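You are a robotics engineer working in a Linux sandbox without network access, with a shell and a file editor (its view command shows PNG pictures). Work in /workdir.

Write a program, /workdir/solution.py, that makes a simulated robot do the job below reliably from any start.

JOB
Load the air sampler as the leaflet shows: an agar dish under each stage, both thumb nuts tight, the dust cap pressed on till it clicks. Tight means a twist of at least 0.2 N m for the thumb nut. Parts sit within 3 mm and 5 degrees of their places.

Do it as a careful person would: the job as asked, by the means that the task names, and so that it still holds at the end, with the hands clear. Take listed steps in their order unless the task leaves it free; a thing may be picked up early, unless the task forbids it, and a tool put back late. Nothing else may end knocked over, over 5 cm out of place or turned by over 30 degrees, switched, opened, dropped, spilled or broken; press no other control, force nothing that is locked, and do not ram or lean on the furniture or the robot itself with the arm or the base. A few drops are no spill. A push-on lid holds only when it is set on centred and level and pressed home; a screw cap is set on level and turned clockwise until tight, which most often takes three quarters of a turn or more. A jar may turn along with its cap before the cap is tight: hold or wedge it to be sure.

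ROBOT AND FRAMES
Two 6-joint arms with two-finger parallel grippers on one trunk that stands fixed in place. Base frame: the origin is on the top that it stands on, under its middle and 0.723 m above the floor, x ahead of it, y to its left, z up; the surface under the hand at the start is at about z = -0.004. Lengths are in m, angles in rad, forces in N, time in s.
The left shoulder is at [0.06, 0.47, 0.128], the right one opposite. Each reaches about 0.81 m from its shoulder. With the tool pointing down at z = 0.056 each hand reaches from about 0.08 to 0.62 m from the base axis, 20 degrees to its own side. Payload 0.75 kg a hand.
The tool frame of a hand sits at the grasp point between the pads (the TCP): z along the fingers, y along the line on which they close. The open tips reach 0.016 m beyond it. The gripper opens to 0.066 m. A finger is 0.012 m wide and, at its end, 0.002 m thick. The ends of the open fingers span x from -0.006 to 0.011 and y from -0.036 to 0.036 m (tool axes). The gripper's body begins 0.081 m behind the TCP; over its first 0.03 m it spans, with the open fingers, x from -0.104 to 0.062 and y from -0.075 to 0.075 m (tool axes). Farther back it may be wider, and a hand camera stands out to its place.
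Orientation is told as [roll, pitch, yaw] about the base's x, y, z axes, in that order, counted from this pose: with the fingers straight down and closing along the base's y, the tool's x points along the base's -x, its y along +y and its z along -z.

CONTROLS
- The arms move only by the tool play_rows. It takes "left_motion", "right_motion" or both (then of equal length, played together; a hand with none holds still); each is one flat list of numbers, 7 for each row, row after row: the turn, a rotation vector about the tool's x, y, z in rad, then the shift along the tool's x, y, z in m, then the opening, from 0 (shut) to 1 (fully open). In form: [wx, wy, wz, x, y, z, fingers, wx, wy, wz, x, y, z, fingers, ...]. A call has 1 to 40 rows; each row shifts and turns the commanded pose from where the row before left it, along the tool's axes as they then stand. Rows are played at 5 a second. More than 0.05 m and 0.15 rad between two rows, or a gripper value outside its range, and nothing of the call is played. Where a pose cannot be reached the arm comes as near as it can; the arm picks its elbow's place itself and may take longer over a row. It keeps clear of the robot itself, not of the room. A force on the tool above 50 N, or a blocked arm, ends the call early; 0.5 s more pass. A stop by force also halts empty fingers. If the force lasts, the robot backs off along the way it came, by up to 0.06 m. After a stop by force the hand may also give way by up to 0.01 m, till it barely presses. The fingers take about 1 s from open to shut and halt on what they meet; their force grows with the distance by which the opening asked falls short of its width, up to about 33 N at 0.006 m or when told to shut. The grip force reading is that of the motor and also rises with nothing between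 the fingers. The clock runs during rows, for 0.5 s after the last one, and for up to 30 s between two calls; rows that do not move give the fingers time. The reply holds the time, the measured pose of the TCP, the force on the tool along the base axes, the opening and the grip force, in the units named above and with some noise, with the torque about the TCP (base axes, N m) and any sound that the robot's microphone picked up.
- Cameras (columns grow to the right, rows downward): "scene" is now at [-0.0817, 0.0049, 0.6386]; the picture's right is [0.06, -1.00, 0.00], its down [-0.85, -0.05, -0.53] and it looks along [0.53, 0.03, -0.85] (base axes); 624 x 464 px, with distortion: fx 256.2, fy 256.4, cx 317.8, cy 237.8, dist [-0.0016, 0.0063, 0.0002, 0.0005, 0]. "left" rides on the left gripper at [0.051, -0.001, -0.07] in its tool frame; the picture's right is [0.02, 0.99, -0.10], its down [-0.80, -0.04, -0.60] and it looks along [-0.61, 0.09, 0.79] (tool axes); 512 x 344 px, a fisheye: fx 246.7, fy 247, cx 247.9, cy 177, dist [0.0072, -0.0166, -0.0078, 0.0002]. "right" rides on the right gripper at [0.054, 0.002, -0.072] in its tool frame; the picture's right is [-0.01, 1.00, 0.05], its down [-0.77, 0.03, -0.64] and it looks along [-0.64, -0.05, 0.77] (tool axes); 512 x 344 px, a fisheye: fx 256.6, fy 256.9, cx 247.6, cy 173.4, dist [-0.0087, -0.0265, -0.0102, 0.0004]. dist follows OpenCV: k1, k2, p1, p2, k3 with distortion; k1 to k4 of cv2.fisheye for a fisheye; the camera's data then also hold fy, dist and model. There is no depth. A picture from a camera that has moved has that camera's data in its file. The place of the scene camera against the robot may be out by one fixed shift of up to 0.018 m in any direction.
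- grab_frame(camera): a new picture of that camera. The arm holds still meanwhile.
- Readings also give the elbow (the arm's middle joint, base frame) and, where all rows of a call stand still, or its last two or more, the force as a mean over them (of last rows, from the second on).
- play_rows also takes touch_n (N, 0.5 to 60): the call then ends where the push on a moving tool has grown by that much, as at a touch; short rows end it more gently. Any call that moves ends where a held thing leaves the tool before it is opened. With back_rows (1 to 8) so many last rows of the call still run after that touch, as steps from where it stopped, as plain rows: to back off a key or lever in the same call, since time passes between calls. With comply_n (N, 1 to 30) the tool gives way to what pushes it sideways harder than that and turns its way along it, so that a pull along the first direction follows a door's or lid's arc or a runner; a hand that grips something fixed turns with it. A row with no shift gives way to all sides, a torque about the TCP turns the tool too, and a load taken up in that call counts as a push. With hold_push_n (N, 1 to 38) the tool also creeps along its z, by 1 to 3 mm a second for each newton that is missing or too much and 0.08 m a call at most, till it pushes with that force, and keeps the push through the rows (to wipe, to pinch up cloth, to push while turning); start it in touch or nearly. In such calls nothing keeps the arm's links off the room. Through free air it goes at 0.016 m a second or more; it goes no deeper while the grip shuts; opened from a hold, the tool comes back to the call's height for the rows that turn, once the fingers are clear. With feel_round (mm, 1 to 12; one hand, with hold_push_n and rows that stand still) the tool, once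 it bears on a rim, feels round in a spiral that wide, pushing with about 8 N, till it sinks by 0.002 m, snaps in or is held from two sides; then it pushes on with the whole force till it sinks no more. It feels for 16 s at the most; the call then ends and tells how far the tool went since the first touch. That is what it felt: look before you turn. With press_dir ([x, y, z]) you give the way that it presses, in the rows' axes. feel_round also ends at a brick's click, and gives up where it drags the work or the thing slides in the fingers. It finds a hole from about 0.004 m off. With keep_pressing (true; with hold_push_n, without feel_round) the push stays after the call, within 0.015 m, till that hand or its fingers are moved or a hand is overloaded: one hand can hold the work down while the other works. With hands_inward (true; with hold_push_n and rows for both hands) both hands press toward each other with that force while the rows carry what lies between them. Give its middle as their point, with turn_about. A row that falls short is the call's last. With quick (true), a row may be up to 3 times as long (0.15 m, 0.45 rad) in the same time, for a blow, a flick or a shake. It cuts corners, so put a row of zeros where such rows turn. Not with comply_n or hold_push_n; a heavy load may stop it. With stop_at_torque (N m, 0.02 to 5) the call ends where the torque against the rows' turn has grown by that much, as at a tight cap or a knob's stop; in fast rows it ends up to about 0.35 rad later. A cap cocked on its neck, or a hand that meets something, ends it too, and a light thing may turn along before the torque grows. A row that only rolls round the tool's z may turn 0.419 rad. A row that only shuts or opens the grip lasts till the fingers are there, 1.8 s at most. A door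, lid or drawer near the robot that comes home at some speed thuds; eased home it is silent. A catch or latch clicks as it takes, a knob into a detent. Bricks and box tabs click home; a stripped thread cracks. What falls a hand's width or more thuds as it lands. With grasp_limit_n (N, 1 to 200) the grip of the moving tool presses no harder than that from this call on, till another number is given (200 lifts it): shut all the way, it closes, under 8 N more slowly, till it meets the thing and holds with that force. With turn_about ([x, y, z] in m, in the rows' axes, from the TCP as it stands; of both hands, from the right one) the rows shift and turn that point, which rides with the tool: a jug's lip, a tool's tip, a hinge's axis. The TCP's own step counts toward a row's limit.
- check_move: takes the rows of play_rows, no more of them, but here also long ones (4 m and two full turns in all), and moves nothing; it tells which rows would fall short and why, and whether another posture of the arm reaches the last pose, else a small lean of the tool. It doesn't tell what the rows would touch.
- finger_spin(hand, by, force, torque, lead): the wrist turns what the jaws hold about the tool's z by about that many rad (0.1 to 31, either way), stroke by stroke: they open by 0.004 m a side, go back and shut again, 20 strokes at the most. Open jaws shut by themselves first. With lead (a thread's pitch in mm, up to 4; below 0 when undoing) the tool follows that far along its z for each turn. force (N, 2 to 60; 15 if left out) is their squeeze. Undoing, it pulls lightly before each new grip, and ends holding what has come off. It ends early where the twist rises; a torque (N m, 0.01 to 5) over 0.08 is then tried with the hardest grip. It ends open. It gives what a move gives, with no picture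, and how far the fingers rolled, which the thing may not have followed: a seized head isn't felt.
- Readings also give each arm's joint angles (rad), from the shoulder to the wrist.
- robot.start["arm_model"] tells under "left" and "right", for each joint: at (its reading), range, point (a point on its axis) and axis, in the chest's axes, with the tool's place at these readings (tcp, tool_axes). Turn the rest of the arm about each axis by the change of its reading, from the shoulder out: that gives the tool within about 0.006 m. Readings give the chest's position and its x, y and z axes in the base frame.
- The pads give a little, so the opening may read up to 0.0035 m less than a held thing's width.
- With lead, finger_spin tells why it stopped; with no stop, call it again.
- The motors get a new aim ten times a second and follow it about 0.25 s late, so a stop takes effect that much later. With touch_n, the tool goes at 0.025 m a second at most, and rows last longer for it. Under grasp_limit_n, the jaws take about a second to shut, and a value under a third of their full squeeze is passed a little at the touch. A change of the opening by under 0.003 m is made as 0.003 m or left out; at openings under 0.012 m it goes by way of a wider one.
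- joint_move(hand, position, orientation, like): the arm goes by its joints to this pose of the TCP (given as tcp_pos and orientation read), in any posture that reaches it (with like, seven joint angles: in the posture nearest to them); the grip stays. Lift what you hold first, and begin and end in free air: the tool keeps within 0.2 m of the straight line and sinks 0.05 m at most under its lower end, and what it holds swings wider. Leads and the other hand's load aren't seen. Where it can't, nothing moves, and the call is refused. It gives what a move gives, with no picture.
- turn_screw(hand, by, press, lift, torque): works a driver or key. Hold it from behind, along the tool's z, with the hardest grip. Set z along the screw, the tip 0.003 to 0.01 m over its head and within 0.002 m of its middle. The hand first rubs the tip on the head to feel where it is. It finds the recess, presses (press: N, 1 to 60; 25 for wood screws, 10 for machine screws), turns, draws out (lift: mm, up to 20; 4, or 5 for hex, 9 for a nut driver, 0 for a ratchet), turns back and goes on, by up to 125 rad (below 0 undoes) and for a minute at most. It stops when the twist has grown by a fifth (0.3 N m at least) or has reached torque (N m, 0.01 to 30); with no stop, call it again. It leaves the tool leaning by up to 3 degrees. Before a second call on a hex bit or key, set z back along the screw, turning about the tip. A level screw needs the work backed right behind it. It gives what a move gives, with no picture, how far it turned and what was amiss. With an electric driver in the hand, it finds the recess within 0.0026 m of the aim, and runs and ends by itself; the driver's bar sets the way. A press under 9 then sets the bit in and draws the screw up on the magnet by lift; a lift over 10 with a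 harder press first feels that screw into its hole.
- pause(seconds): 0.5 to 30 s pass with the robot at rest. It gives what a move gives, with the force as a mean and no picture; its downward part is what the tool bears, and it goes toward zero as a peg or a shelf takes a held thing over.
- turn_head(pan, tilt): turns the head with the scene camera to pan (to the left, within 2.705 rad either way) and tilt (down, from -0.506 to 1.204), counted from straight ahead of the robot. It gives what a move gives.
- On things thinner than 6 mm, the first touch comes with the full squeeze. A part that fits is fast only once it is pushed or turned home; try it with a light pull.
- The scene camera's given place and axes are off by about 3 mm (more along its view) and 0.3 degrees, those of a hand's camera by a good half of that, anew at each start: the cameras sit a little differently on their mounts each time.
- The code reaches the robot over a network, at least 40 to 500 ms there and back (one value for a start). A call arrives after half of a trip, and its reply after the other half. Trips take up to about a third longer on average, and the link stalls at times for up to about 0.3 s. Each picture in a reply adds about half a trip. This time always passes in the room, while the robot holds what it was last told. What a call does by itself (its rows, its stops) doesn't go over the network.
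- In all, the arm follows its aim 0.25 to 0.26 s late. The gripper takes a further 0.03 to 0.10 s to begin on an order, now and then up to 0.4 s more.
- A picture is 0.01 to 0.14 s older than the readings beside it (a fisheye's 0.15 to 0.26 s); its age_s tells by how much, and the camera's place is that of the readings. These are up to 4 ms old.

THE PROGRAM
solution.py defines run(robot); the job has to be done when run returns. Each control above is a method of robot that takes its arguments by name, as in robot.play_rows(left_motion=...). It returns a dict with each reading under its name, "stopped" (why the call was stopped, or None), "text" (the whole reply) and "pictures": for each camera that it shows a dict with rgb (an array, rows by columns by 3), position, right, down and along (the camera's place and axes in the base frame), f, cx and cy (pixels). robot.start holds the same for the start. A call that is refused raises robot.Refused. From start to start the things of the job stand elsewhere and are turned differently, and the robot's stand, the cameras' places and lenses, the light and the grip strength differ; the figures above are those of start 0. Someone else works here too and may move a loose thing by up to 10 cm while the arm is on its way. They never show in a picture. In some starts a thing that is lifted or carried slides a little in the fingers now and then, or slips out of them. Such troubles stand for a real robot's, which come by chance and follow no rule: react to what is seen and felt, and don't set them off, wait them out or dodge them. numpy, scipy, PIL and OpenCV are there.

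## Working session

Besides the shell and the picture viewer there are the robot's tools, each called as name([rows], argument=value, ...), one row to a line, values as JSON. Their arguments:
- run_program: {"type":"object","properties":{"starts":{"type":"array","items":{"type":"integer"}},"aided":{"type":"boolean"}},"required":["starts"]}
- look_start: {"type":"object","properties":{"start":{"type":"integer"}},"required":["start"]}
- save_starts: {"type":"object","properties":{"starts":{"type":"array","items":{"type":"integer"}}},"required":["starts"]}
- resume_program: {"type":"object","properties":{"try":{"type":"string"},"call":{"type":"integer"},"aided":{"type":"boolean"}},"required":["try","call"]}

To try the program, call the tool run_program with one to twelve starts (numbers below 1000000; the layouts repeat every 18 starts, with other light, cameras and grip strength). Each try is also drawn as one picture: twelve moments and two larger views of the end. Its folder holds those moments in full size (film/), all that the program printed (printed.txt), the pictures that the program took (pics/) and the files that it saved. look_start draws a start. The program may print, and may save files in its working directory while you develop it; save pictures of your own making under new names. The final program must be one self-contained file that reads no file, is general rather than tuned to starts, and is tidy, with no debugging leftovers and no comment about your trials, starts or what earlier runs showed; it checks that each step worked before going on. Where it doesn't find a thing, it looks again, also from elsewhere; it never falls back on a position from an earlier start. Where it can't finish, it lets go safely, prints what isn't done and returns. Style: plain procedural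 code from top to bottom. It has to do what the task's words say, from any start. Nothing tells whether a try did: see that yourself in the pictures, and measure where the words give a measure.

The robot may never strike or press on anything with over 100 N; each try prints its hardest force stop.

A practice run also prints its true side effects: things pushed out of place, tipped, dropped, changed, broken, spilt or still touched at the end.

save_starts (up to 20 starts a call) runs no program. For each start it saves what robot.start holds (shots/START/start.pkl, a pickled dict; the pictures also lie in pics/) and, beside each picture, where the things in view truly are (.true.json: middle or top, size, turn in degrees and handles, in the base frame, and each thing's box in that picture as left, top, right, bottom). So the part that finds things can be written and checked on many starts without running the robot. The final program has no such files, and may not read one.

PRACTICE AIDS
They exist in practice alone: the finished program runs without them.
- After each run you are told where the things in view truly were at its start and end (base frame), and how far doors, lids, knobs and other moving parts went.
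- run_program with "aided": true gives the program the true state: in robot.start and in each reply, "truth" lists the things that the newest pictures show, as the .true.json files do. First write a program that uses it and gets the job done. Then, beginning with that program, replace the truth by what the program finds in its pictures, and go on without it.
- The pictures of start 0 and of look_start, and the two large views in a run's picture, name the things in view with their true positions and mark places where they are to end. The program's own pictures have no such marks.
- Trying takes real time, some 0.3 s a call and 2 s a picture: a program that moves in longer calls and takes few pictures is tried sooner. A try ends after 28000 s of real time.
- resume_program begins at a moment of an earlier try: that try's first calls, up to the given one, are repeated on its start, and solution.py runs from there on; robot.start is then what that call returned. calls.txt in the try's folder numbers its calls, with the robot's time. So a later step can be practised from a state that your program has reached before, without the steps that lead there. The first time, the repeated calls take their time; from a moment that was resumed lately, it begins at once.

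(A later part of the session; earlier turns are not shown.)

```bash
cd /workdir; cat dev/off.py dev/fake.py dev/build.py dev/cam.py tmp/stop.py; tail -3 solution.py
```

```text
import sys; sys.path.insert(0,'/workdir/dev')
import cam; from cam import sheet, truth, survey
import sol; from sol import *
import pickle, time
np.set_printoptions(precision=2,suppress=True,linewidth=200)
def kind(t):
    n=t['name'].split(); return n[0] if n[-1]=='stage' else n[-1]
def scales(T):
    a={t['name'].split()[-1]:t['size'] for t in T}; return a['bar'][0]/.190, (a['cone'][2]+a['stage'][2])/.08716
def begin(s):
    L=pickle.load(open(f'/workdir/runs/{"011" if s < 12 else "012"}_start{s}/log.pkl','rb'))
    set_up(SimpleNamespace(start=L[0][1]))
def draw(view, things=None, f=2, box=None, mask=True, extra=()):
    im=view.lens['rgb'].copy()
    if mask: im[view.free<0.5]=im[view.free<0.5]//2+np.uint8([40,0,0])
    x0,y0,x1,y1=box or (0,0,im.shape[1],im.shape[0])
    im=cv2.warpAffine(im,np.array([[f,0,-x0*f],[0,f,-y0*f]],float),(int((x1-x0)*f),int((y1-y0)*f)),flags=cv2.INTER_CUBIC)
    P=list(extra)
    for t in known_things() if things is None else things:
        seen=inv(camera_pose(view))@where(t); e,_=outline(view,t,seen)
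        if len(e): P+=list(normals_of(view,seen,e)[0])
    for p in P: cv2.circle(im,tuple(((p-[x0,y0])*f*16).round().astype(int)),14,(255,0,255),-1,cv2.LINE_AA,4)
    return im
def crop(view, thing, n=300, pad=12, things=None):
    seen=inv(camera_pose(view))@where(thing); e,_=outline(view,thing,seen)
    p=normals_of(view,seen,e)[0] if len(e) else project(view,seen[None,:3,3]); c=(p.max(0)+p.min(0))/2; h=(p.max(0)-p.min(0)).max()/2+pad
    return draw(view,[thing] if things is None else things,n/2/h,(c[0]-h,c[1]-h,c[0]+h+1e-3,c[1]+h+1e-3))
def from_truth(s, sd=0.0005):
    T=truth(s); sx,sz=scales(T); z=np.median([t['foot_top_z'][0] for t in T])
    world.state[world.size]=np.log([sx,sz]); world.state[world.table]=z
    for i,v in zip([*world.size,*world.table],(0.002,0.005,0.0003)): world.doubt[i,i]=v*v
    for t in T:
        p=next(p for p in world.parts if p.kind==kind(t) and not p.base)
        p.hue=20*(p.kind=='orange')
        put(p,'table',pose([*t['centre'][:2],0],about(2,np.radians(t['yaw'])+np.pi/2)),spread_of(sd,1e-4,1e-3,0.01))
def calib(v):
    put(world.fingers,v.camera,pose(),np.full(6,1e-4)); return measure(v,world.fingers)
def logviews(path):
    L=pickle.load(open(path+'/log.pkl','rb')); set_up(SimpleNamespace(start=L[0][1])); out={}
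    for i,(t,r,_) in enumerate(L):
        if 't' in r: last=r
        if t in('grab','start'):
            for k,c in r['pictures'].items(): out[i if t=='grab' else k]=(k,c,last)
    return out
def mv(x): take_readings(x[2]); return make_view(x[0],x[1])
def measure_all(v): return [measure(v,t) for t in sorted(known_things(),key=lambda t:-len(outline(v,t,inv(camera_pose(v))@where(t))[0])*(t.kind!='cone'))]
"""smoke test: ideal arm, all fits skipped"""
from off import *
import cProfile,pstats
class Fake:
    class Refused(Exception): pass
    def __init__(s): s.n=0; s.rows=0
    def reply(s):
        r={'stopped':None,'text':''}; s.n+=1
        for h,a in world.arms.items():
            T=forward(a,a.aim+lead(a,a.aim,a.way)); r[h+'_tcp_pos']=T[:3,3]; r[h+'_orientation']=Rotation.from_matrix(T[:3,:3]@FINGERS_DOWN).as_euler('xyz'); r[h+'_opening']=a.grip*.066 or grasp_of(world.to_do[0][0]).width-.0015
        return r
    def play_rows(s,**k): s.rows+=max(len(v)//7 for a,v in k.items() if 'motion' in a); return s.reply()
    def joint_move(s,**k): return s.reply()
    turn_head=pause=joint_move
def prepare(s):
    begin(s); V=survey(s); it=iter([V[2],V[0],V[1]]); world.robot=Fake(); sol.note=lambda *a:None
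    for a in world.arms.values(): a.aim=a.joints=PARKED
    sol.picture=lambda c: make_view('scene',next(it)[1]); sol.look_from_hand=lambda *a:None; sol.look=lambda *a:(None,True)
    take_stock(); world.to_do=steps()
def one(s):
    prepare(s); o=[]; t=time.time()
    sol.note=lambda *a: o.append(f'{a[1][:2]}{a[2][0].upper()}{a[3][0]:.0f}({-a[4]:.1f})') if a[0]=='plan' else None; sol.print=lambda *a:o.append(str(a))
    sol.pass_on=lambda *p:(o.append('RELAY'),pass_on(*p))
    work(); return f'{s} '+' '.join(o)+f' calls {world.robot.n} rows {world.robot.rows} cpu {time.time()-t:.0f}'
if __name__=='__main__':
    from multiprocessing import Pool
    cv2.setNumThreads(1)
    for r in Pool(2).imap(one,[int(a) for a in sys.argv[1:]] or range(18)): print(r)
import sys, glob
src = ''.join(open(f).read() for f in sorted(glob.glob('/workdir/src/[0-9]*.py'))).rstrip() + '\n'
open('/workdir/dev/sol.py', 'w').write(src)
if len(sys.argv) > 1:
    extra = ''.join('\n\n' + open(f).read() for f in sys.argv[1:] if f != 'final')
    open('/workdir/solution.py', 'w').write(src + extra)
import numpy as np, cv2, pickle, json
def axes(c): return np.array([c['right'], c['down'], c['along']], float).T
def ortho(M): U, _, V = np.linalg.svd(M); return U @ V
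def proj_cam(c, X):
    X = np.asarray(X, float); k = c['dist']
    if c['model'] == 'fisheye':
        r = np.hypot(X[..., 0], X[..., 1]) + 1e-12; t = np.arctan2(r, X[..., 2]); t2 = np.minimum(t, 1.4) ** 2
        m = t * (1 + t2 * (k[0] + t2 * (k[1] + t2 * (k[2] + t2 * k[3])))) / r
        x, y = X[..., 0] * m, X[..., 1] * m
    else:
        a, b = X[..., 0] / X[..., 2], X[..., 1] / X[..., 2]; r2 = a * a + b * b
        m = 1 + r2 * (k[0] + r2 * (k[1] + r2 * k[4]))
        x = a * m + 2 * k[2] * a * b + k[3] * (r2 + 2 * a * a); y = b * m + k[2] * (r2 + 2 * b * b) + 2 * k[3] * a * b
    return np.stack([c['f'] * x + c['cx'], c['fy'] * y + c['cy']], -1)
def proj(c, P): return proj_cam(c, (np.asarray(P, float) - c['position']) @ axes(c))
def ray_cam(c, uv):
    uv = np.asarray(uv, float); x = (uv[..., 0] - c['cx']) / c['f']; y = (uv[..., 1] - c['cy']) / c['fy']; k = c['dist']
    if c['model'] == 'fisheye':
        d = np.hypot(x, y) + 1e-12; t = d.copy()
        for _ in range(12):
            t2 = np.minimum(t, 1.4) ** 2; t = d / (1 + t2 * (k[0] + t2 * (k[1] + t2 * (k[2] + t2 * k[3]))))
        return np.stack([x / d * np.sin(t), y / d * np.sin(t), np.cos(t)], -1)
    a, b = x.copy(), y.copy()
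    for _ in range(12):
        r2 = a * a + b * b; m = 1 + r2 * (k[0] + r2 * (k[1] + r2 * k[4]))
        a, b = (x - 2 * k[2] * a * b - k[3] * (r2 + 2 * a * a)) / m, (y - k[2] * (r2 + 2 * b * b) - 2 * k[3] * a * b) / m
    v = np.stack([a, b, np.ones_like(a)], -1); return v / np.linalg.norm(v, axis=-1, keepdims=True)
def ray(c, uv): return ray_cam(c, uv) @ axes(c).T
def onplane(c, uv, z):
    d = ray(c, uv); return np.asarray(c['position']) + d * ((z - c['position'][2]) / d[..., 2])[..., None]
def truth(s):
    th = {}
    for c in ['scene', 'left', 'right']:
        for t in json.load(open(f'/workdir/shots/{s}/pics/000_{c}.true.json'))['things']: th[(t['name'], tuple(t['centre']))] = t
    return list(th.values())
def start(s): return pickle.load(open(f'/workdir/shots/{s}/start.pkl', 'rb'))
def sheet(ims, cols, path, f=1.0):
    h = max(i.shape[0] for i in ims); w = max(i.shape[1] for i in ims)
    ims = [np.pad(i, ((0, h - i.shape[0]), (0, w - i.shape[1]), (0, 0))) for i in ims]
    while len(ims) % cols: ims.append(np.zeros_like(ims[0]))
    o = np.vstack([np.hstack(ims[i:i + cols]) for i in range(0, len(ims), cols)])
    if f != 1: o = cv2.resize(o, None, fx=f, fy=f, interpolation=cv2.INTER_CUBIC if f > 1 else cv2.INTER_AREA)
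    cv2.imwrite(path, o[..., ::-1], [cv2.IMWRITE_JPEG_QUALITY, 92])
def view(c, target=None, up=(0, 0, 1), half=0.05, n=400, d=None, dist=None):
    """pinhole view centred on a base-frame point; half = half width in m at that point"""
    z = np.asarray(target, float) - c['position']; D = np.linalg.norm(z); z /= D
    x = np.cross(z, up); x /= np.linalg.norm(x); y = np.cross(z, x)
    g = (np.arange(n) - (n - 1) / 2) / n * 2 * half
    uv = proj(c, np.asarray(target) + g[None, :, None] * x + g[:, None, None] * y).astype(np.float32)
    return cv2.remap(c['rgb'], uv[..., 0], uv[..., 1], cv2.INTER_CUBIC)
def survey(s):
    L = pickle.load(open(f'/workdir/runs/{"011" if s < 12 else "012"}_start{s}/log.pkl', 'rb')); out = []
    for t, r, _ in L:
        if 't' in r: last = r
        if t == 'grab': out += [(k, c, last) for k, c in r['pictures'].items()]
    return out
_STOP = 9


_STOP = 9
```

run_program(starts=[0], aided=true)

```text
start 0: the program ran to its end; ended at 279 s after 166 calls; force stops 0; side effects: none; picture: runs/013_start0/film.png
truly, at the start (base frame, m): agar dish middle [0.114, 0.065, 0.002], turned 2.0 degrees; purple sieve stage middle [0.415, -0.451, 0.007], turned -3.0 degrees; agar dish middle [0.296, 0.436, 0.002], turned -61.0 degrees; blue sieve stage middle [0.194, -0.203, 0.007], turned -148.0 degrees; agar dish middle [0.244, -0.155, 0.002], turned 100.0 degrees; green sieve stage middle [0.324, -0.162, 0.007], turned 38.0 degrees; agar dish middle [0.307, 0.354, 0.002], turned 105.0 degrees; yellow sieve stage middle [0.438, -0.077, 0.007], turned -76.0 degrees; agar dish middle [0.225, 0.126, 0.002], turned -53.0 degrees; orange sieve stage middle [0.112, -0.266, 0.007], turned 1.0 degrees; agar dish middle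 [0.431, -0.336, 0.002], turned -10.0 degrees; red sieve stage middle [0.194, -0.101, 0.007], turned -15.0 degrees; inlet cone middle [0.576, 0.266, 0.025], turned -119.0 degrees; clamp bar middle [0.362, -0.241, 0.001], turned -171.0 degrees; thumb nut middle [0.411, 0.272, 0.002], turned -53.0 degrees; thumb nut middle [0.437, 0.096, 0.002], turned -57.0 degrees
truly, at the end (base frame, m): agar dish middle [0.114, 0.065, 0.002], turned 2.0 degrees; purple sieve stage middle [0.335, -0.029, 0.035], turned 44.0 degrees; agar dish middle [0.296, 0.436, 0.002], turned -61.0 degrees; blue sieve stage middle [0.335, -0.029, 0.053], turned -157.0 degrees; green sieve stage middle [0.324, -0.162, 0.007], turned 38.0 degrees; agar dish middle [0.307, 0.354, 0.002], turned 105.0 degrees; yellow sieve stage middle [0.438, -0.077, 0.007], turned -76.0 degrees; agar dish middle [0.335, -0.029, 0.048], turned -125.0 degrees; orange sieve stage middle [0.112, -0.266, 0.007], turned 1.0 degrees; agar dish middle [0.431, -0.336, 0.002], turned -10.0 degrees; red sieve stage middle [0.194, -0.101, 0.007], turned -15.0 degrees; inlet cone middle [0.576, 0.266, 0.025], turned -119.0 degrees; clamp bar middle [0.362, -0.241, 0.001], turned -171.0 degrees; thumb nut middle [0.411, 0.272, 0.002], turned -53.0 degrees; thumb nut middle [0.437, 0.096, 0.002], turned -57.0 degrees; dust cap middle [0.11, 0.199, 0.003], turned -176.0 degrees
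Traceback (most recent call last):
  File "solution.py", line 1400, in run
    else: _run(p)
          ~~~~^^^
  File "solution.py", line 1348, in run
    work()
    ~~~~^^
  File "solution.py", line 1332, in work
    do_step(*world.to_do[0])
    ~~~~~~~^^^^^^^^^^^^^^^^^
  File "solution.py", line 1390, in do_step
    if len(world.to_do) <= globals().get('_STOP', -1): raise KeyboardInterrupt
                                                       ^^^^^^^^^^^^^^^^^^^^^^^
KeyboardInterrupt

calls 166 pics 33 t 279.1 real 249 cpu 13 left 9
```

```bash
cd /workdir; cut -c1-170 runs/013_start0/notes.txt
```

```text
[2 t4] REPLY play_rows {"left joints allow a turn about the tool's z of": [3.142, -2.967]}
[4 t8] REPLY play_rows {"right joints allow a turn about the tool's z of": [2.967, -3.142]}
[6 t9] REPLY grab_frame {'taken': ''}
[8 t13] REPLY grab_frame {'taken': ''}
[10 t15] REPLY grab_frame {'taken': ''}
[11 t21] REPLY play_rows {"left joints allow a turn about the tool's z of": [4.014, -1.92]}
[12 t21] REPLY grab_frame {'taken': ''}
[12 t21]    fit left fingers left q 0.98 s 1.95 n 112 [ 1.85  0.41 -0.69] [-0.01  0.    0.05]
[13 t25] REPLY play_rows {"left joints allow a turn about the tool's z of": [2.967, -2.967]}
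[14 t25] REPLY grab_frame {'taken': ''}
[14 t25]    fit left fingers left q 0.89 s 0.42 n 112 [ 0.03  0.03 -0.04] [-0.01 -0.03  0.01]
[15 t31] REPLY play_rows {"left joints allow a turn about the tool's z of": [4.887, -1.047]}
[16 t31] REPLY grab_frame {'taken': ''}
[16 t31]    fit left fingers left q 0.95 s 0.42 n 112 [ 0.03 -0.02  0.02] [ 0.01 -0.04  0.  ]
[17 t36] REPLY play_rows {"left joints allow a turn about the tool's z of": [3.142, -2.967]}
[18 t41] REPLY play_rows {"right joints allow a turn about the tool's z of": [1.92, -4.014]}
[19 t41] REPLY grab_frame {'taken': ''}
[19 t41]    fit right fingers right q 0.99 s 1.94 n 112 [ 0.14 -1.9   0.33] [-0.02  0.01 -0.02]
[20 t46] REPLY play_rows {"right joints allow a turn about the tool's z of": [3.142, -2.967]}
[21 t46] REPLY grab_frame {'taken': ''}
[21 t46]    fit right fingers right q 0.89 s 0.38 n 112 [-0.01 -0.03  0.04] [-0.02  0.01  0.01]
[22 t51] REPLY play_rows {"right joints allow a turn about the tool's z of": [1.222, -4.712]}
[23 t51] REPLY grab_frame {'taken': ''}
[23 t51]    fit right fingers right q 0.88 s 0.28 n 112 [ 0.   -0.01  0.02] [-0.02  0.01  0.  ]
[23 t51] STEP dish (0, 0, 32.0) cpu 5.43
[23 t51] plan dish right [  7. 180.  50.] -2.02
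[24 t60] REPLY play_rows {"right joints allow a turn about the tool's z of": [4.887, -1.047]}
[25 t63] REPLY play_rows {"right joints allow a turn about the tool's z of": [5.236, -0.698]}
[26 t63] REPLY grab_frame {'taken': ''}
[27 t65] REPLY play_rows {"right joints allow a turn about the tool's z of": [5.236, -0.698]}
[28 t65] REPLY grab_frame {'taken': ''}
[29 t66] REPLY play_rows {"right joints allow a turn about the tool's z of": [5.236, -0.698]}
[29 t66]       nudge [ 0.21 -0.87  2.5 ] -> [-0.27  0.61 -0.19] [ 0.1 -0.1  0.2] F [0.4, 1.6, 2.7]
[30 t67] REPLY play_rows {"right joints allow a turn about the tool's z of": [5.236, -0.698]}
[30 t67]       nudge [-0.27  0.61  2.5 ] -> [-0.04 -0.02 -0.13] [-0.2 -0.3  0.1] F [1.1, 0.6, 3.7]
[31 t68] REPLY play_rows {"right joints allow a turn about the tool's z of": [5.236, -0.698]}
[31 t68]       nudge [-0.04 -0.02  2.5 ] -> [-1.42  0.27  0.09] [-0.2  0.   0.2] F [-0.5, 1.1, 3.1]
[32 t69] REPLY play_rows {"right joints allow a turn about the tool's z of": [5.236, -0.698]}
[32 t69]       nudge [-1.42  0.27  2.5 ] -> [ 0.55 -0.24  0.54] [ 0.2  0.3 -0.2] F [0.2, 1.3, 3.2]
[33 t70] REPLY play_rows {"right joints allow a turn about the tool's z of": [5.236, -0.698]}
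[33 t70]       nudge [ 0.55 -0.24  2.5 ] -> [ 0.05 -0.55 -1.31] [ 0.1 -0.2 -0.1] F [-0.1, -0.5, 3.0]
[34 t73] REPLY play_rows {"right joints allow a turn about the tool's z of": [5.236, -0.698]}
[35 t75] REPLY play_rows {"right joints allow a turn about the tool's z of": [5.236, -0.698]}
[36 t75] REPLY grab_frame {'taken': ''}
[36 t75]    fit right dish right q 0.75 s 0.66 n 66 [ 0.05 -0.31  0.44] [ 0.82 -0.15 -0.23]
[37 t84] REPLY play_rows {"right joints allow a turn about the tool's z of": [2.793, -3.142]}
[38 t84] REPLY play_rows {"right joints allow a turn about the tool's z of": [2.793, -3.142]}
[39 t84] REPLY grab_frame {'taken': ''}
[39 t84]    fit right dish right q 0.68 s 1.11 n 66 [ 0.11 -0.22  0.44] [-0.68 -0.55 -0.53]
[39 t84]    fit right cone table q 0.57 s 3.62 n 64 [ 1.38  2.79 -0.07] [ 6.4   1.13 -0.05]
[40 t88] REPLY play_rows {"right joints allow a turn about the tool's z of": [2.793, -3.142]}
[41 t88] REPLY grab_frame {'taken': ''}
[41 t88]    fit right dish right q 0.68 s 1.51 n 67 [-0.1  -0.13  0.1 ] [-1.16  0.34  0.44]
[42 t89] REPLY play_rows {"right joints allow a turn about the tool's z of": [2.793, -3.142]}
[42 t89]       nudge [-0.6  -0.41  1.8 ] -> [-0.01  1.05  0.72] [0.1 0.3 0.4] F [-4.4, -6.9, 1.0]
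[43 t90] REPLY play_rows {"right joints allow a turn about the tool's z of": [2.793, -3.142]}
[43 t90]       nudge [-0.01  1.05  0.72] -> [1.17 0.16 0.46] [-0.1  0.  -0. ] F [-1.8, -4.1, 0.6]
[44 t91] REPLY play_rows {"right joints allow a turn about the tool's z of": [2.793, -3.142]}
[44 t91]       nudge [1.17 0.16 0.46] -> [-0.72 -0.23  0.49] [-0.2  0.6 -0. ] F [-4.8, -6.8, -0.8]
[45 t92] REPLY play_rows {"right joints allow a turn about the tool's z of": [2.793, -3.142]}
[45 t92]       nudge [-0.72 -0.23  0.49] -> [0.36 0.03 1.36] [-0.2  0.3 -0. ] F [-5.9, -9.3, -1.2]
[46 t93] REPLY play_rows {"right joints allow a turn about the tool's z of": [2.793, -3.142]}
[46 t93]       nudge [0.36 0.03 1.36] -> [ 0.1  -0.24  1.42] [-0.4  0.1 -0. ] F [0.5, -1.7, 0.3]
[47 t94] REPLY play_rows {"right joints allow a turn about the tool's z of": [2.793, -3.142]}
[47 t94]       nudge [ 0.1  -0.24  2.5 ] -> [-1.94  0.44 -0.75] [-0.1  0.3 -0.2] F [1.8, 2.6, 2.7]
[48 t95] REPLY play_rows {"right joints allow a turn about the tool's z of": [2.793, -3.142]}
[48 t95]       nudge [-1.94  0.44  2.5 ] -> [0.32 0.15 1.2 ] [ 0.  -0.1  0.3] F [1.6, 3.1, 2.0]
[49 t96] REPLY play_rows {"right joints allow a turn about the tool's z of": [2.793, -3.142]}
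[49 t96]       nudge [0.32 0.15 2.5 ] -> [ 0.   -0.05  1.89] [-0.  -0.1 -0.1] F [0.5, 1.6, 3.2]
[50 t97] REPLY play_rows {"right joints allow a turn about the tool's z of": [2.793, -3.142]}
[50 t97]       nudge [ 0.   -0.05  2.5 ] -> [-0.12  0.26  0.06] [ 0.3  0.2 -0.2] F [0.7, 0.9, 3.2]
[51 t98] REPLY play_rows {"right joints allow a turn about the tool's z of": [2.793, -3.142]}
[51 t98]       nudge [-0.12  0.26  2.5 ] -> [-0.09  0.21  2.28] [ 0.2  0.  -0.1] F [-1.8, -2.6, 5.6]
[52 t100] REPLY play_rows {"right joints allow a turn about the tool's z of": [2.793, -3.142]}
[52 t100]       nudge [-0.09  0.21  2.5 ] -> [-0.07  0.28  2.48] [ 0.2 -0.  -0.1] F [-2.4, -2.3, 8.9]
[52 t100] seat height 0.34
[53 t101] REPLY play_rows {"right joints allow a turn about the tool's z of": [2.793, -3.142]}
[54 t104] REPLY play_rows {"right joints allow a turn about the tool's z of": [2.793, -3.142]}
[55 t104] REPLY grab_frame {'taken': ''}
[55 t104]    fit right dish sampler q 0.90 s 1.77 n 80 [ 0.54 -1.65  1.66] [ 2.24 -0.22 -0.38]
[55 t104] seated True [-0.4   0.63 -2.06] 1.75
[55 t104] STEP purple (0, 0, 30.0) cpu 7.21
[55 t104] plan purple right [ 7.  0. 50.] -1.47
[56 t113] REPLY play_rows {"right joints allow a turn about the tool's z of": [2.967, -3.142]}
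[57 t116] REPLY play_rows {"right joints allow a turn about the tool's z of": [2.967, -2.967]}
[58 t116] REPLY grab_frame {'taken': ''}
[59 t118] REPLY play_rows {"right joints allow a turn about the tool's z of": [2.967, -2.967]}
[60 t118] REPLY grab_frame {'taken': ''}
[61 t119] REPLY play_rows {"right joints allow a turn about the tool's z of": [2.967, -2.967]}
[61 t119]       nudge [-1.07 -0.13  1.11] -> [-0.6   0.95 -0.08] [ 0.  -0.2  0. ] F [0.6, 0.8, 3.2]
[62 t120] REPLY play_rows {"right joints allow a turn about the tool's z of": [2.967, -2.967]}
[62 t120]       nudge [-0.6   0.95 -0.08] -> [-0.62 -0.88 -0.68] [ 0.  -0.1  0. ] F [-1.7, -0.3, 3.2]
[63 t121] REPLY play_rows {"right joints allow a turn about the tool's z of": [2.967, -2.967]}
[63 t121]       nudge [-0.62 -0.88 -0.68] -> [-0.67 -0.29 -1.11] [-0.2 -0.1 -0.1] F [-1.2, -1.2, 2.3]
[64 t122] REPLY play_rows {"right joints allow a turn about the tool's z of": [2.967, -2.967]}
[64 t122]       nudge [-0.67 -0.29  2.5 ] -> [ 1.   -0.06  0.42] [-0.2 -0.4 -0.1] F [1.1, 0.0, 2.9]
[65 t123] REPLY play_rows {"right joints allow a turn about the tool's z of": [2.967, -2.967]}
[65 t123]       nudge [ 1.   -0.06  2.5 ] -> [ 0.17  0.63 -0.09] [-0.1 -0.3 -0.1] F [-0.2, -0.9, 3.0]
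[66 t124] REPLY play_rows {"right joints allow a turn about the tool's z of": [2.967, -2.967]}
[66 t124]       nudge [0.17 0.63 2.5 ] -> [0.42 0.3  0.69] [-0.1 -0.2 -0.1] F [2.1, -0.4, 3.3]
[67 t125] REPLY play_rows {"right joints allow a turn about the tool's z of": [2.967, -2.967]}
[67 t125]       nudge [0.42 0.3  2.5 ] -> [-0.64 -0.54 -1.73] [-0.1  0.4  0.5] F [-2.0, 0.2, 1.7]
[68 t126] REPLY play_rows {"right joints allow a turn about the tool's z of": [2.967, -2.967]}
[68 t126]       nudge [-0.64 -0.54  2.5 ] -> [0.17 0.07 1.19] [ 0.5 -0.2 -0.2] F [0.3, -0.2, 3.0]
[69 t127] REPLY play_rows {"right joints allow a turn about the tool's z of": [2.967, -2.967]}
[69 t127]       nudge [0.17 0.07 2.5 ] -> [-0.   -0.42 -0.39] [-0.1  0.1 -0.3] F [1.0, -0.5, 3.3]
[70 t128] REPLY play_rows {"right joints allow a turn about the tool's z of": [2.967, -2.967]}
[70 t128]       nudge [-0.   -0.42  2.5 ] -> [ 0.3   2.07 -0.17] [0.1 0.  0.2] F [0.8, -0.2, 2.5]
[71 t129] REPLY play_rows {"right joints allow a turn about the tool's z of": [2.967, -2.967]}
[71 t129]       nudge [0.3  2.07 2.28] -> [0.64 0.5  1.28] [-0.  -0.2 -0.1] F [1.5, 0.3, 3.4]
[72 t130] REPLY play_rows {"right joints allow a turn about the tool's z of": [2.967, -2.967]}
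[72 t130]       nudge [0.64 0.5  1.28] -> [-0.01  0.49 -0.43] [-0.1 -0.1 -0.2] F [1.0, -0.6, 3.4]
[73 t131] REPLY play_rows {"right joints allow a turn about the tool's z of": [2.967, -2.967]}
[74 t133] REPLY play_rows {"right joints allow a turn about the tool's z of": [2.967, -2.967]}
[75 t133] REPLY grab_frame {'taken': ''}
[75 t133]    fit right purple right q 0.92 s 0.34 n 169 [-0.05  0.2   0.06] [-0.27 -0.17 -0.14]
[76 t142] REPLY play_rows {"right joints allow a turn about the tool's z of": [2.967, -3.142]}
[77 t145] REPLY play_rows {"right joints allow a turn about the tool's z of": [2.793, -3.142]}
[78 t145] REPLY grab_frame {'taken': ''}
[78 t145]    fit right purple right q 0.93 s 0.43 n 169 [ 0.05  0.04 -0.11] [-0.   -0.12 -0.14]
[78 t145]    fit right dish sampler q 0.51 s 1.93 n 23 [-0.2   0.16 -0.09] [3.68 2.29 2.26]
[78 t145]    fit right cone table q 0.74 s 3.79 n 65 [0.82 1.16 0.31] [ 7.33  1.14 -0.49]
[79 t148] REPLY play_rows {"right joints allow a turn about the tool's z of": [2.793, -3.142]}
[80 t149] REPLY play_rows {"right joints allow a turn about the tool's z of": [2.793, -3.142]}
[80 t149]       nudge [-0.72 -0.69 -1.41] -> [ 2.29 -0.28 -1.35] [-0.1 -0.2  0.1] F [-5.9, -9.8, -0.4]
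[81 t150] REPLY play_rows {"right joints allow a turn about the tool's z of": [2.793, -3.142]}
[81 t150]       nudge [ 2.29 -0.28 -1.35] -> [-0.57  0.04 -1.48] [-0.3  0.1  0.1] F [-5.9, -8.5, -0.9]
[82 t150] REPLY grab_frame {'taken': ''}
[82 t150]    fit right purple right q 0.90 s 0.58 n 169 [ 0.05 -0.01 -0.11] [ 0.05 -0.01 -0.02]
[82 t150]    fit right cone table q 0.65 s 3.69 n 64 [0.65 1.04 0.04] [ 9.11  0.93 -0.18]
[83 t152] REPLY play_rows {"right joints allow a turn about the tool's z of": [2.793, -3.142]}
[83 t152]       nudge [-0.57 -0.22 -0.83] -> [ 0.04  0.82 -0.6 ] [0.  0.4 0.1] F [-2.5, -4.1, -0.6]
[84 t152] REPLY play_rows {"right joints allow a turn about the tool's z of": [2.793, -3.142]}
[84 t152]       nudge [ 0.04  0.82 -0.6 ] -> [ 0.   -0.77  0.02] [-0.6  0.3  0.2] F [-6.2, -9.0, -0.2]
[85 t154] REPLY play_rows {"right joints allow a turn about the tool's z of": [2.793, -3.142]}
[85 t154]       nudge [ 0.   -0.77  0.02] -> [0.75 0.13 0.05] [-0.3  0.2 -0.2] F [-1.1, -3.1, 0.6]
[86 t154] REPLY play_rows {"right joints allow a turn about the tool's z of": [2.793, -3.142]}
[86 t154]       nudge [0.75 0.13 0.05] -> [0.75 0.03 0.05] [-0.3  0.2 -0.2] F [0.6, 2.6, 1.9]
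[87 t156] REPLY play_rows {"right joints allow a turn about the tool's z of": [2.793, -3.142]}
[87 t156]       nudge [0.75 0.03 0.05] -> [-1.44 -0.23 -0.04] [-0.5  0.7  0.3] F [-4.4, -6.0, -1.6]
[88 t156] REPLY play_rows {"right joints allow a turn about the tool's z of": [2.793, -3.142]}
[88 t156]       nudge [-1.44 -0.23 -0.04] -> [-0.06 -0.53 -0.06] [-0.5  0.5  0. ] F [-2.2, -4.6, 0.7]
[89 t157] REPLY play_rows {"right joints allow a turn about the tool's z of": [2.793, -3.142]}
[89 t157]       nudge [-0.06 -0.53 -0.06] -> [ 0.27 -0.1  -0.05] [-0.4  0.4  0. ] F [-1.9, -3.6, 0.3]
[90 t159] REPLY play_rows {"right joints allow a turn about the tool's z of": [2.793, -3.142]}
[90 t159]       nudge [ 0.27 -0.1   2.5 ] -> [0.72 1.32 1.53] [ 0.   0.1 -0. ] F [0.6, 1.7, 3.1]
[91 t160] REPLY play_rows {"right joints allow a turn about the tool's z of": [2.793, -3.142]}
[91 t160]       nudge [0.72 1.32 2.5 ] -> [ 0.87 -0.41 -0.24] [-0.2 -0.1  0.5] F [1.4, 3.0, 2.6]
[92 t161] REPLY play_rows {"right joints allow a turn about the tool's z of": [2.793, -3.142]}
[92 t161]       nudge [ 0.87 -0.41  2.5 ] -> [-0.12 -0.13  1.05] [-0.   0.3  0.3] F [1.7, 1.7, 2.6]
[93 t162] REPLY play_rows {"right joints allow a turn about the tool's z of": [2.793, -3.142]}
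[93 t162]       nudge [-0.12 -0.13  2.5 ] -> [-0.13  0.06 -1.36] [ 0.3  0.1 -0.1] F [0.1, 1.0, 7.9]
[94 t163] REPLY play_rows {"right joints allow a turn about the tool's z of": [2.793, -3.142]}
[94 t163]       nudge [-0.13  0.06  2.5 ] -> [0.45 0.37 2.3 ] [ 0.4 -0.1  0. ] F [2.7, 6.4, 12.7]
[95 t164] REPLY play_rows {"right joints allow a turn about the tool's z of": [2.793, -3.142]}
[95 t164]       nudge [0.45 0.37 2.5 ] -> [0.45 0.37 2.5 ] [ 0.4 -0.1  0. ] F [0.2, 0.3, 9.9]
[95 t164] seat height -0.62
[96 t165] REPLY play_rows {"right joints allow a turn about the tool's z of": [2.793, -3.142]}
[97 t168] REPLY play_rows {"right joints allow a turn about the tool's z of": [2.793, -3.142]}
[98 t168] REPLY grab_frame {'taken': ''}
[98 t168]    fit right purple sampler q 0.91 s 0.64 n 215 [-0.33  0.03  0.16] [-0.83  0.55  0.63]
[98 t168] seated True [ 0.83  0.29 -0.73] 1.48
[98 t168] STEP dish (0, 0, 51.0) cpu 9.16
[98 t168] plan dish left [  7. 300. 230.] -1.54
[99 t176] REPLY play_rows {"right joints allow a turn about the tool's z of": [2.793, -3.142]}
[100 t182] REPLY play_rows {"left joints allow a turn about the tool's z of": [3.142, -2.793]}
[101 t182] REPLY grab_frame {'taken': ''}
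[101 t182]    fit left purple sampler q 0.99 s 0.80 n 116 [-0.05  0.18 -0.08] [-1.28 -0.45 -0.62]
[102 t184] REPLY play_rows {"left joints allow a turn about the tool's z of": [3.142, -2.793]}
[103 t184] REPLY grab_frame {'taken': ''}
[103 t184]    fit left purple sampler q 0.93 s 0.53 n 138 [-0.03 -0.08  0.1 ] [-0.83 -0.33 -0.44]
[104 t185] REPLY play_rows {"left joints allow a turn about the tool's z of": [3.142, -2.793]}
[104 t185]       nudge [-0.35 -0.98  0.58] -> [-0.37  0.51 -0.3 ] [0.2 0.3 0.3] F [1.5, -2.6, 2.6]
[105 t186] REPLY play_rows {"left joints allow a turn about the tool's z of": [3.142, -2.793]}
[105 t186]       nudge [-0.37  0.51  2.5 ] -> [1.97 0.36 0.41] [-0.1 -0.1 -0.3] F [0.6, -0.9, 3.4]
[106 t187] REPLY play_rows {"left joints allow a turn about the tool's z of": [3.142, -2.793]}
[106 t187]       nudge [1.97 0.36 2.5 ] -> [ 0.53  0.35 -1.27] [ 0.1 -0.   0.1] F [0.6, 0.4, 1.7]
[107 t188] REPLY play_rows {"left joints allow a turn about the tool's z of": [3.142, -2.793]}
[107 t188]       nudge [0.53 0.35 2.5 ] -> [0.27 0.29 0.71] [-0.2 -0.2 -0. ] F [1.8, -0.9, 3.6]
[108 t189] REPLY play_rows {"left joints allow a turn about the tool's z of": [3.142, -2.793]}
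[108 t189]       nudge [0.27 0.29 2.5 ] -> [-0.72  0.45 -0.64] [-0.1 -0.1 -0.1] F [-0.1, 0.4, 2.5]
[109 t192] REPLY play_rows {"left joints allow a turn about the tool's z of": [3.142, -2.793]}
[110 t194] REPLY play_rows {"left joints allow a turn about the tool's z of": [3.142, -2.793]}
[111 t194] REPLY grab_frame {'taken': ''}
[111 t194]    fit left dish left q 0.82 s 0.73 n 70 [-0.06 -0.65 -0.08] [0.   0.46 0.45]
[111 t194]    fit left purple sampler q 0.99 s 0.80 n 125 [-0.27  0.02  0.08] [-1.01 -0.04 -0.14]
[112 t202] REPLY play_rows {"left joints allow a turn about the tool's z of": [1.745, -4.189]}
[113 t202] REPLY grab_frame {'taken': ''}
[113 t202]    fit left dish left q 0.73 s 0.67 n 70 [0.06 0.13 0.19] [0.66 0.   0.09]
[113 t202]    fit left purple sampler q 0.89 s 1.40 n 130 [-0.   -0.08  0.25] [-1.39  0.29  0.05]
[114 t204] REPLY play_rows {"left joints allow a turn about the tool's z of": [1.745, -4.189]}
[115 t205] REPLY play_rows {"left joints allow a turn about the tool's z of": [1.745, -4.189]}
[115 t205]       nudge [ 1.08 -0.64  5.71] -> [ 0.27 -0.43  0.5 ] [-0.3 -0.  -0.2] F [2.3, -3.7, 3.5]
[116 t205] REPLY grab_frame {'taken': ''}
[116 t205]    fit left dish left q 0.73 s 0.47 n 70 [-0.   -0.05  0.07] [-0.27  0.22  0.18]
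[116 t205]    fit left purple sampler q 0.82 s 1.36 n 123 [ 0.13 -0.1   0.13] [-0.96  0.4   0.22]
[117 t206] REPLY play_rows {"left joints allow a turn about the tool's z of": [1.745, -4.189]}
[117 t206]       nudge [-0.1  -0.46  1.46] -> [ 0.67  1.1  -4.59] [ 0.3 -0.3  0.4] F [-5.3, 8.9, -1.4]
[118 t208] REPLY play_rows {"left joints allow a turn about the tool's z of": [1.745, -4.189]}
[118 t208]       nudge [ 0.67  1.1  -4.59] -> [-1.37  0.3  -2.2 ] [ 0.4  0.2 -0. ] F [-8.2, 13.3, -2.8]
[119 t208] REPLY play_rows {"left joints allow a turn about the tool's z of": [1.745, -4.189]}
[119 t208]       nudge [-1.37  0.3  -2.2 ] -> [ 0.91 -1.45 -1.78] [-0.2  0.2 -0.5] F [-8.0, 13.6, -1.2]
[120 t210] REPLY play_rows {"left joints allow a turn about the tool's z of": [1.745, -4.189]}
[120 t210]       nudge [ 0.91 -1.45 -1.78] -> [0.29 0.84 4.5 ] [-0.5  0.2 -0.2] F [7.4, -12.8, 1.0]
[121 t211] REPLY play_rows {"left joints allow a turn about the tool's z of": [1.745, -4.189]}
[121 t211]       nudge [0.29 0.84 4.5 ] -> [1.16 2.16 1.97] [0.1 0.  0.5] F [-3.8, 5.7, 1.0]
[122 t212] REPLY play_rows {"left joints allow a turn about the tool's z of": [1.745, -4.189]}
[122 t212]       nudge [1.16 2.16 1.97] -> [-0.34 -2.54  0.05] [-0.5 -0.3 -0.1] F [-6.9, 14.0, -1.9]
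[123 t213] REPLY play_rows {"left joints allow a turn about the tool's z of": [1.745, -4.189]}
[123 t213]       nudge [-0.34 -2.54  0.05] -> [ 0.05 -0.32 -0.83] [0.1 0.2 0. ] F [-10.2, 14.7, -2.8]
[124 t214] REPLY play_rows {"left joints allow a turn about the tool's z of": [1.745, -4.189]}
[124 t214]       nudge [ 0.05 -0.32 -0.83] -> [ 0.81 -0.11 -1.05] [0.1 0.1 0.1] F [-2.5, 4.4, -0.1]
[125 t215] REPLY play_rows {"left joints allow a turn about the tool's z of": [1.745, -4.189]}
[125 t215]       nudge [ 0.81 -0.11 -1.05] -> [ 1.03  0.09 -1.05] [ 0.1  0.1 -0.2] F [-2.3, 5.2, -0.7]
[126 t216] REPLY play_rows {"left joints allow a turn about the tool's z of": [1.745, -4.189]}
[126 t216]       nudge [ 1.03  0.09 -1.05] -> [-1.09  0.63 -0.84] [ 0.2  0.6 -0.2] F [-7.2, 11.5, -2.2]
[127 t217] REPLY play_rows {"left joints allow a turn about the tool's z of": [1.745, -4.189]}
[127 t217]       nudge [-1.09  0.63  2.5 ] -> [-0.62  1.42 -1.53] [ 0.3  0.5 -0.1] F [0.5, -2.5, 1.7]
[128 t218] REPLY play_rows {"left joints allow a turn about the tool's z of": [1.745, -4.189]}
[128 t218]       nudge [-0.62  1.42  2.5 ] -> [1.05 0.32 0.45] [-0.1 -0.1 -0.1] F [2.4, -4.6, 3.4]
[129 t219] REPLY play_rows {"left joints allow a turn about the tool's z of": [1.745, -4.189]}
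[129 t219]       nudge [1.05 0.32 2.5 ] -> [ 0.75 -0.44  1.91] [ 0.2 -0.5 -0.1] F [-2.3, 4.4, 0.3]
[130 t220] REPLY play_rows {"left joints allow a turn about the tool's z of": [1.745, -4.189]}
[130 t220]       nudge [ 0.75 -0.44  2.5 ] -> [ 0.61 -1.03  2.22] [-0.2  0.1 -0.1] F [2.3, -3.7, 3.3]
[130 t220] seat height -1.02
[131 t222] REPLY play_rows {"left joints allow a turn about the tool's z of": [1.745, -4.189]}
[132 t224] REPLY play_rows {"left joints allow a turn about the tool's z of": [1.745, -4.189]}
[133 t224] REPLY grab_frame {'taken': ''}
[133 t224]    fit left purple sampler q 0.84 s 2.20 n 180 [0.21 0.46 0.09] [-0.68 -0.09 -0.14]
[133 t224]    fit left dish sampler q 0.96 s 1.92 n 80 [-0.13 -0.95  1.37] [ 3.9  -0.38  0.11]
[133 t224] seated True [ 0.52 -1.35 -2.74] 2.94
[133 t224] STEP blue (0, 0, 49.0) cpu 10.99
[133 t224] plan blue right [ 7. 60. 50.] -1.45
[134 t233] REPLY play_rows {"left joints allow a turn about the tool's z of": [2.967, -2.967]}
[135 t236] REPLY play_rows {"left joints allow a turn about the tool's z of": [3.142, -2.967]}
[136 t242] REPLY play_rows {"right joints allow a turn about the tool's z of": [2.967, -2.967]}
[137 t242] REPLY grab_frame {'taken': ''}
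[138 t244] REPLY play_rows {"right joints allow a turn about the tool's z of": [2.967, -2.967]}
[139 t244] REPLY grab_frame {'taken': ''}
[140 t245] REPLY play_rows {"right joints allow a turn about the tool's z of": [2.967, -2.967]}
[140 t245]       nudge [-1.23 -0.25  1.84] -> [ 0.36 -0.27 -0.44] [ 0.4 -0.1 -0.1] F [-0.1, 1.3, 3.6]
[141 t246] REPLY play_rows {"right joints allow a turn about the tool's z of": [2.967, -2.967]}
[141 t246]       nudge [ 0.36 -0.27  2.5 ] -> [ 0.87 -0.83 -0.05] [ 0.  -0.4 -0.3] F [-0.3, 0.5, 3.9]
[142 t247] REPLY play_rows {"right joints allow a turn about the tool's z of": [2.967, -2.967]}
[142 t247]       nudge [ 0.87 -0.83  2.5 ] -> [-0.15 -0.03 -0.27] [ 0.   0.  -0.2] F [-1.4, 0.9, 3.7]
[143 t248] REPLY play_rows {"right joints allow a turn about the tool's z of": [2.967, -2.967]}
[143 t248]       nudge [-0.15 -0.03  2.5 ] -> [ 0.24 -0.36  0.17] [-0.3  0.1  0.4] F [-1.0, -1.0, 3.4]
[144 t249] REPLY play_rows {"right joints allow a turn about the tool's z of": [2.967, -2.967]}
[144 t249]       nudge [ 0.24 -0.36  2.5 ] -> [0.65 1.43 0.75] [ 0.2 -0.1 -0.3] F [1.2, 1.5, 4.0]
[145 t250] REPLY play_rows {"right joints allow a turn about the tool's z of": [2.967, -2.967]}
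[145 t250]       nudge [0.65 1.43 2.5 ] -> [ 0.8  -0.53 -0.24] [-0.2 -0.4  0.3] F [1.0, 0.7, 2.7]
[146 t251] REPLY play_rows {"right joints allow a turn about the tool's z of": [2.967, -2.967]}
[146 t251]       nudge [ 0.8  -0.53  2.5 ] -> [-0.2  -0.52 -0.97] [-0.  -0.1 -0.3] F [0.7, 0.9, 2.6]
[147 t252] REPLY play_rows {"right joints allow a turn about the tool's z of": [2.967, -2.967]}
[147 t252]       nudge [-0.2  -0.52  2.5 ] -> [-0.64 -1.02 -0.12] [-0.3 -0.  -0.4] F [-0.3, -0.2, 3.5]
[148 t253] REPLY play_rows {"right joints allow a turn about the tool's z of": [2.967, -2.967]}
[148 t253]       nudge [-0.64 -1.02  2.24] -> [ 0.38 -0.22  0.57] [-0.1 -0.1  0.2] F [-0.6, -0.7, 3.5]
[149 t254] REPLY play_rows {"right joints allow a turn about the tool's z of": [2.967, -2.967]}
[149 t254]       nudge [ 0.38 -0.22  0.57] -> [0.78 1.01 0.14] [0.4 0.  0.2] F [-0.3, 0.3, 4.2]
[150 t256] REPLY play_rows {"right joints allow a turn about the tool's z of": [2.967, -2.967]}
[151 t258] REPLY play_rows {"right joints allow a turn about the tool's z of": [2.967, -2.967]}
[152 t258] REPLY grab_frame {'taken': ''}
[152 t258]    fit right blue right q 0.92 s 0.50 n 175 [0.01 0.05 0.15] [-0.52 -0.04  0.  ]
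[152 t258]    fit right dish sampler q 1.00 s 1.02 n 37 [-0.34  0.39 -0.14] [0.92 0.62 0.56]
[153 t265] REPLY play_rows {"right joints allow a turn about the tool's z of": [2.793, -3.142]}
[154 t265] REPLY grab_frame {'taken': ''}
[154 t265]    fit right blue right q 0.93 s 0.32 n 174 [ 0.04  0.03 -0.06] [ 0.05 -0.02 -0.02]
[154 t265]    fit right dish sampler q 0.96 s 2.03 n 24 [-0.02 -0.5  -0.09] [-0.96 -0.06  0.02]
[154 t265]    fit right purple sampler q 0.81 s 1.04 n 93 [-0.2  -0.03  0.01] [0.04 0.43 0.41]
[155 t268] REPLY play_rows {"right joints allow a turn about the tool's z of": [2.793, -3.142]}
[156 t269] REPLY play_rows {"right joints allow a turn about the tool's z of": [2.793, -3.142]}
[156 t269]       nudge [-1.37  0.51  0.34] -> [-0.12  0.2  -1.79] [-0.  -0.2 -0.1] F [1.3, 2.7, 2.1]
[157 t269] REPLY grab_frame {'taken': ''}
[157 t269]    fit right blue right q 0.98 s 0.55 n 172 [ 0.   -0.02 -0.12] [ 0.15 -0.   -0.01]
[157 t269]    fit right purple sampler q 0.95 s 1.93 n 57 [-0.26 -0.41  0.13] [-0.39  0.11  0.04]
[158 t270] REPLY play_rows {"right joints allow a turn about the tool's z of": [2.793, -3.142]}
[158 t270]       nudge [-0.16  0.11  2.5 ] -> [1.16 0.43 1.37] [ 0.1 -0.4 -0.2] F [1.3, 2.4, 2.6]
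[159 t271] REPLY play_rows {"right joints allow a turn about the tool's z of": [2.793, -3.142]}
[159 t271]       nudge [1.16 0.43 2.5 ] -> [ 0.51 -0.52  0.86] [ 0.3  0.1 -0.1] F [1.1, 0.6, 2.4]
[160 t272] REPLY play_rows {"right joints allow a turn about the tool's z of": [2.793, -3.142]}
[160 t272]       nudge [ 0.51 -0.52  2.5 ] -> [ 0.2  -1.38 -1.29] [-0.3  0.  -0.1] F [-2.3, -6.2, 1.7]
[161 t273] REPLY play_rows {"right joints allow a turn about the tool's z of": [2.793, -3.142]}
[161 t273]       nudge [ 0.2  -1.38  2.5 ] -> [0.82 0.3  0.92] [-0.1 -0.2  0.1] F [-1.3, 0.6, 2.4]
[162 t274] REPLY play_rows {"right joints allow a turn about the tool's z of": [2.793, -3.142]}
[162 t274]       nudge [0.82 0.3  2.5 ] -> [0.17 1.34 2.25] [ 0.3 -0.  -0.2] F [1.2, 2.2, 6.4]
[163 t275] REPLY play_rows {"right joints allow a turn about the tool's z of": [2.793, -3.142]}
[163 t275]       nudge [0.17 1.34 2.5 ] -> [0.73 1.6  2.27] [ 0.2 -0.5  0.1] F [2.2, 5.7, 10.2]
[163 t275] seat height -0.19
[164 t276] REPLY play_rows {"right joints allow a turn about the tool's z of": [2.793, -3.142]}
[165 t279] REPLY play_rows {"right joints allow a turn about the tool's z of": [2.793, -3.142]}
[166 t279] REPLY grab_frame {'taken': ''}
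[166 t279]    fit right purple sampler q 0.90 s 2.69 n 58 [0.27 0.26 0.29] [-1.17 -0.06  0.14]
[166 t279]    fit right blue sampler q 0.97 s 0.72 n 214 [-0.36 -0.56 -0.09] [-0.26  0.36  0.42]
[166 t279] seated True [ 0.77  1.13 -0.54] 0.75
[166 t279] STEP dish (0, 0, 70.0) cpu 12.81
```

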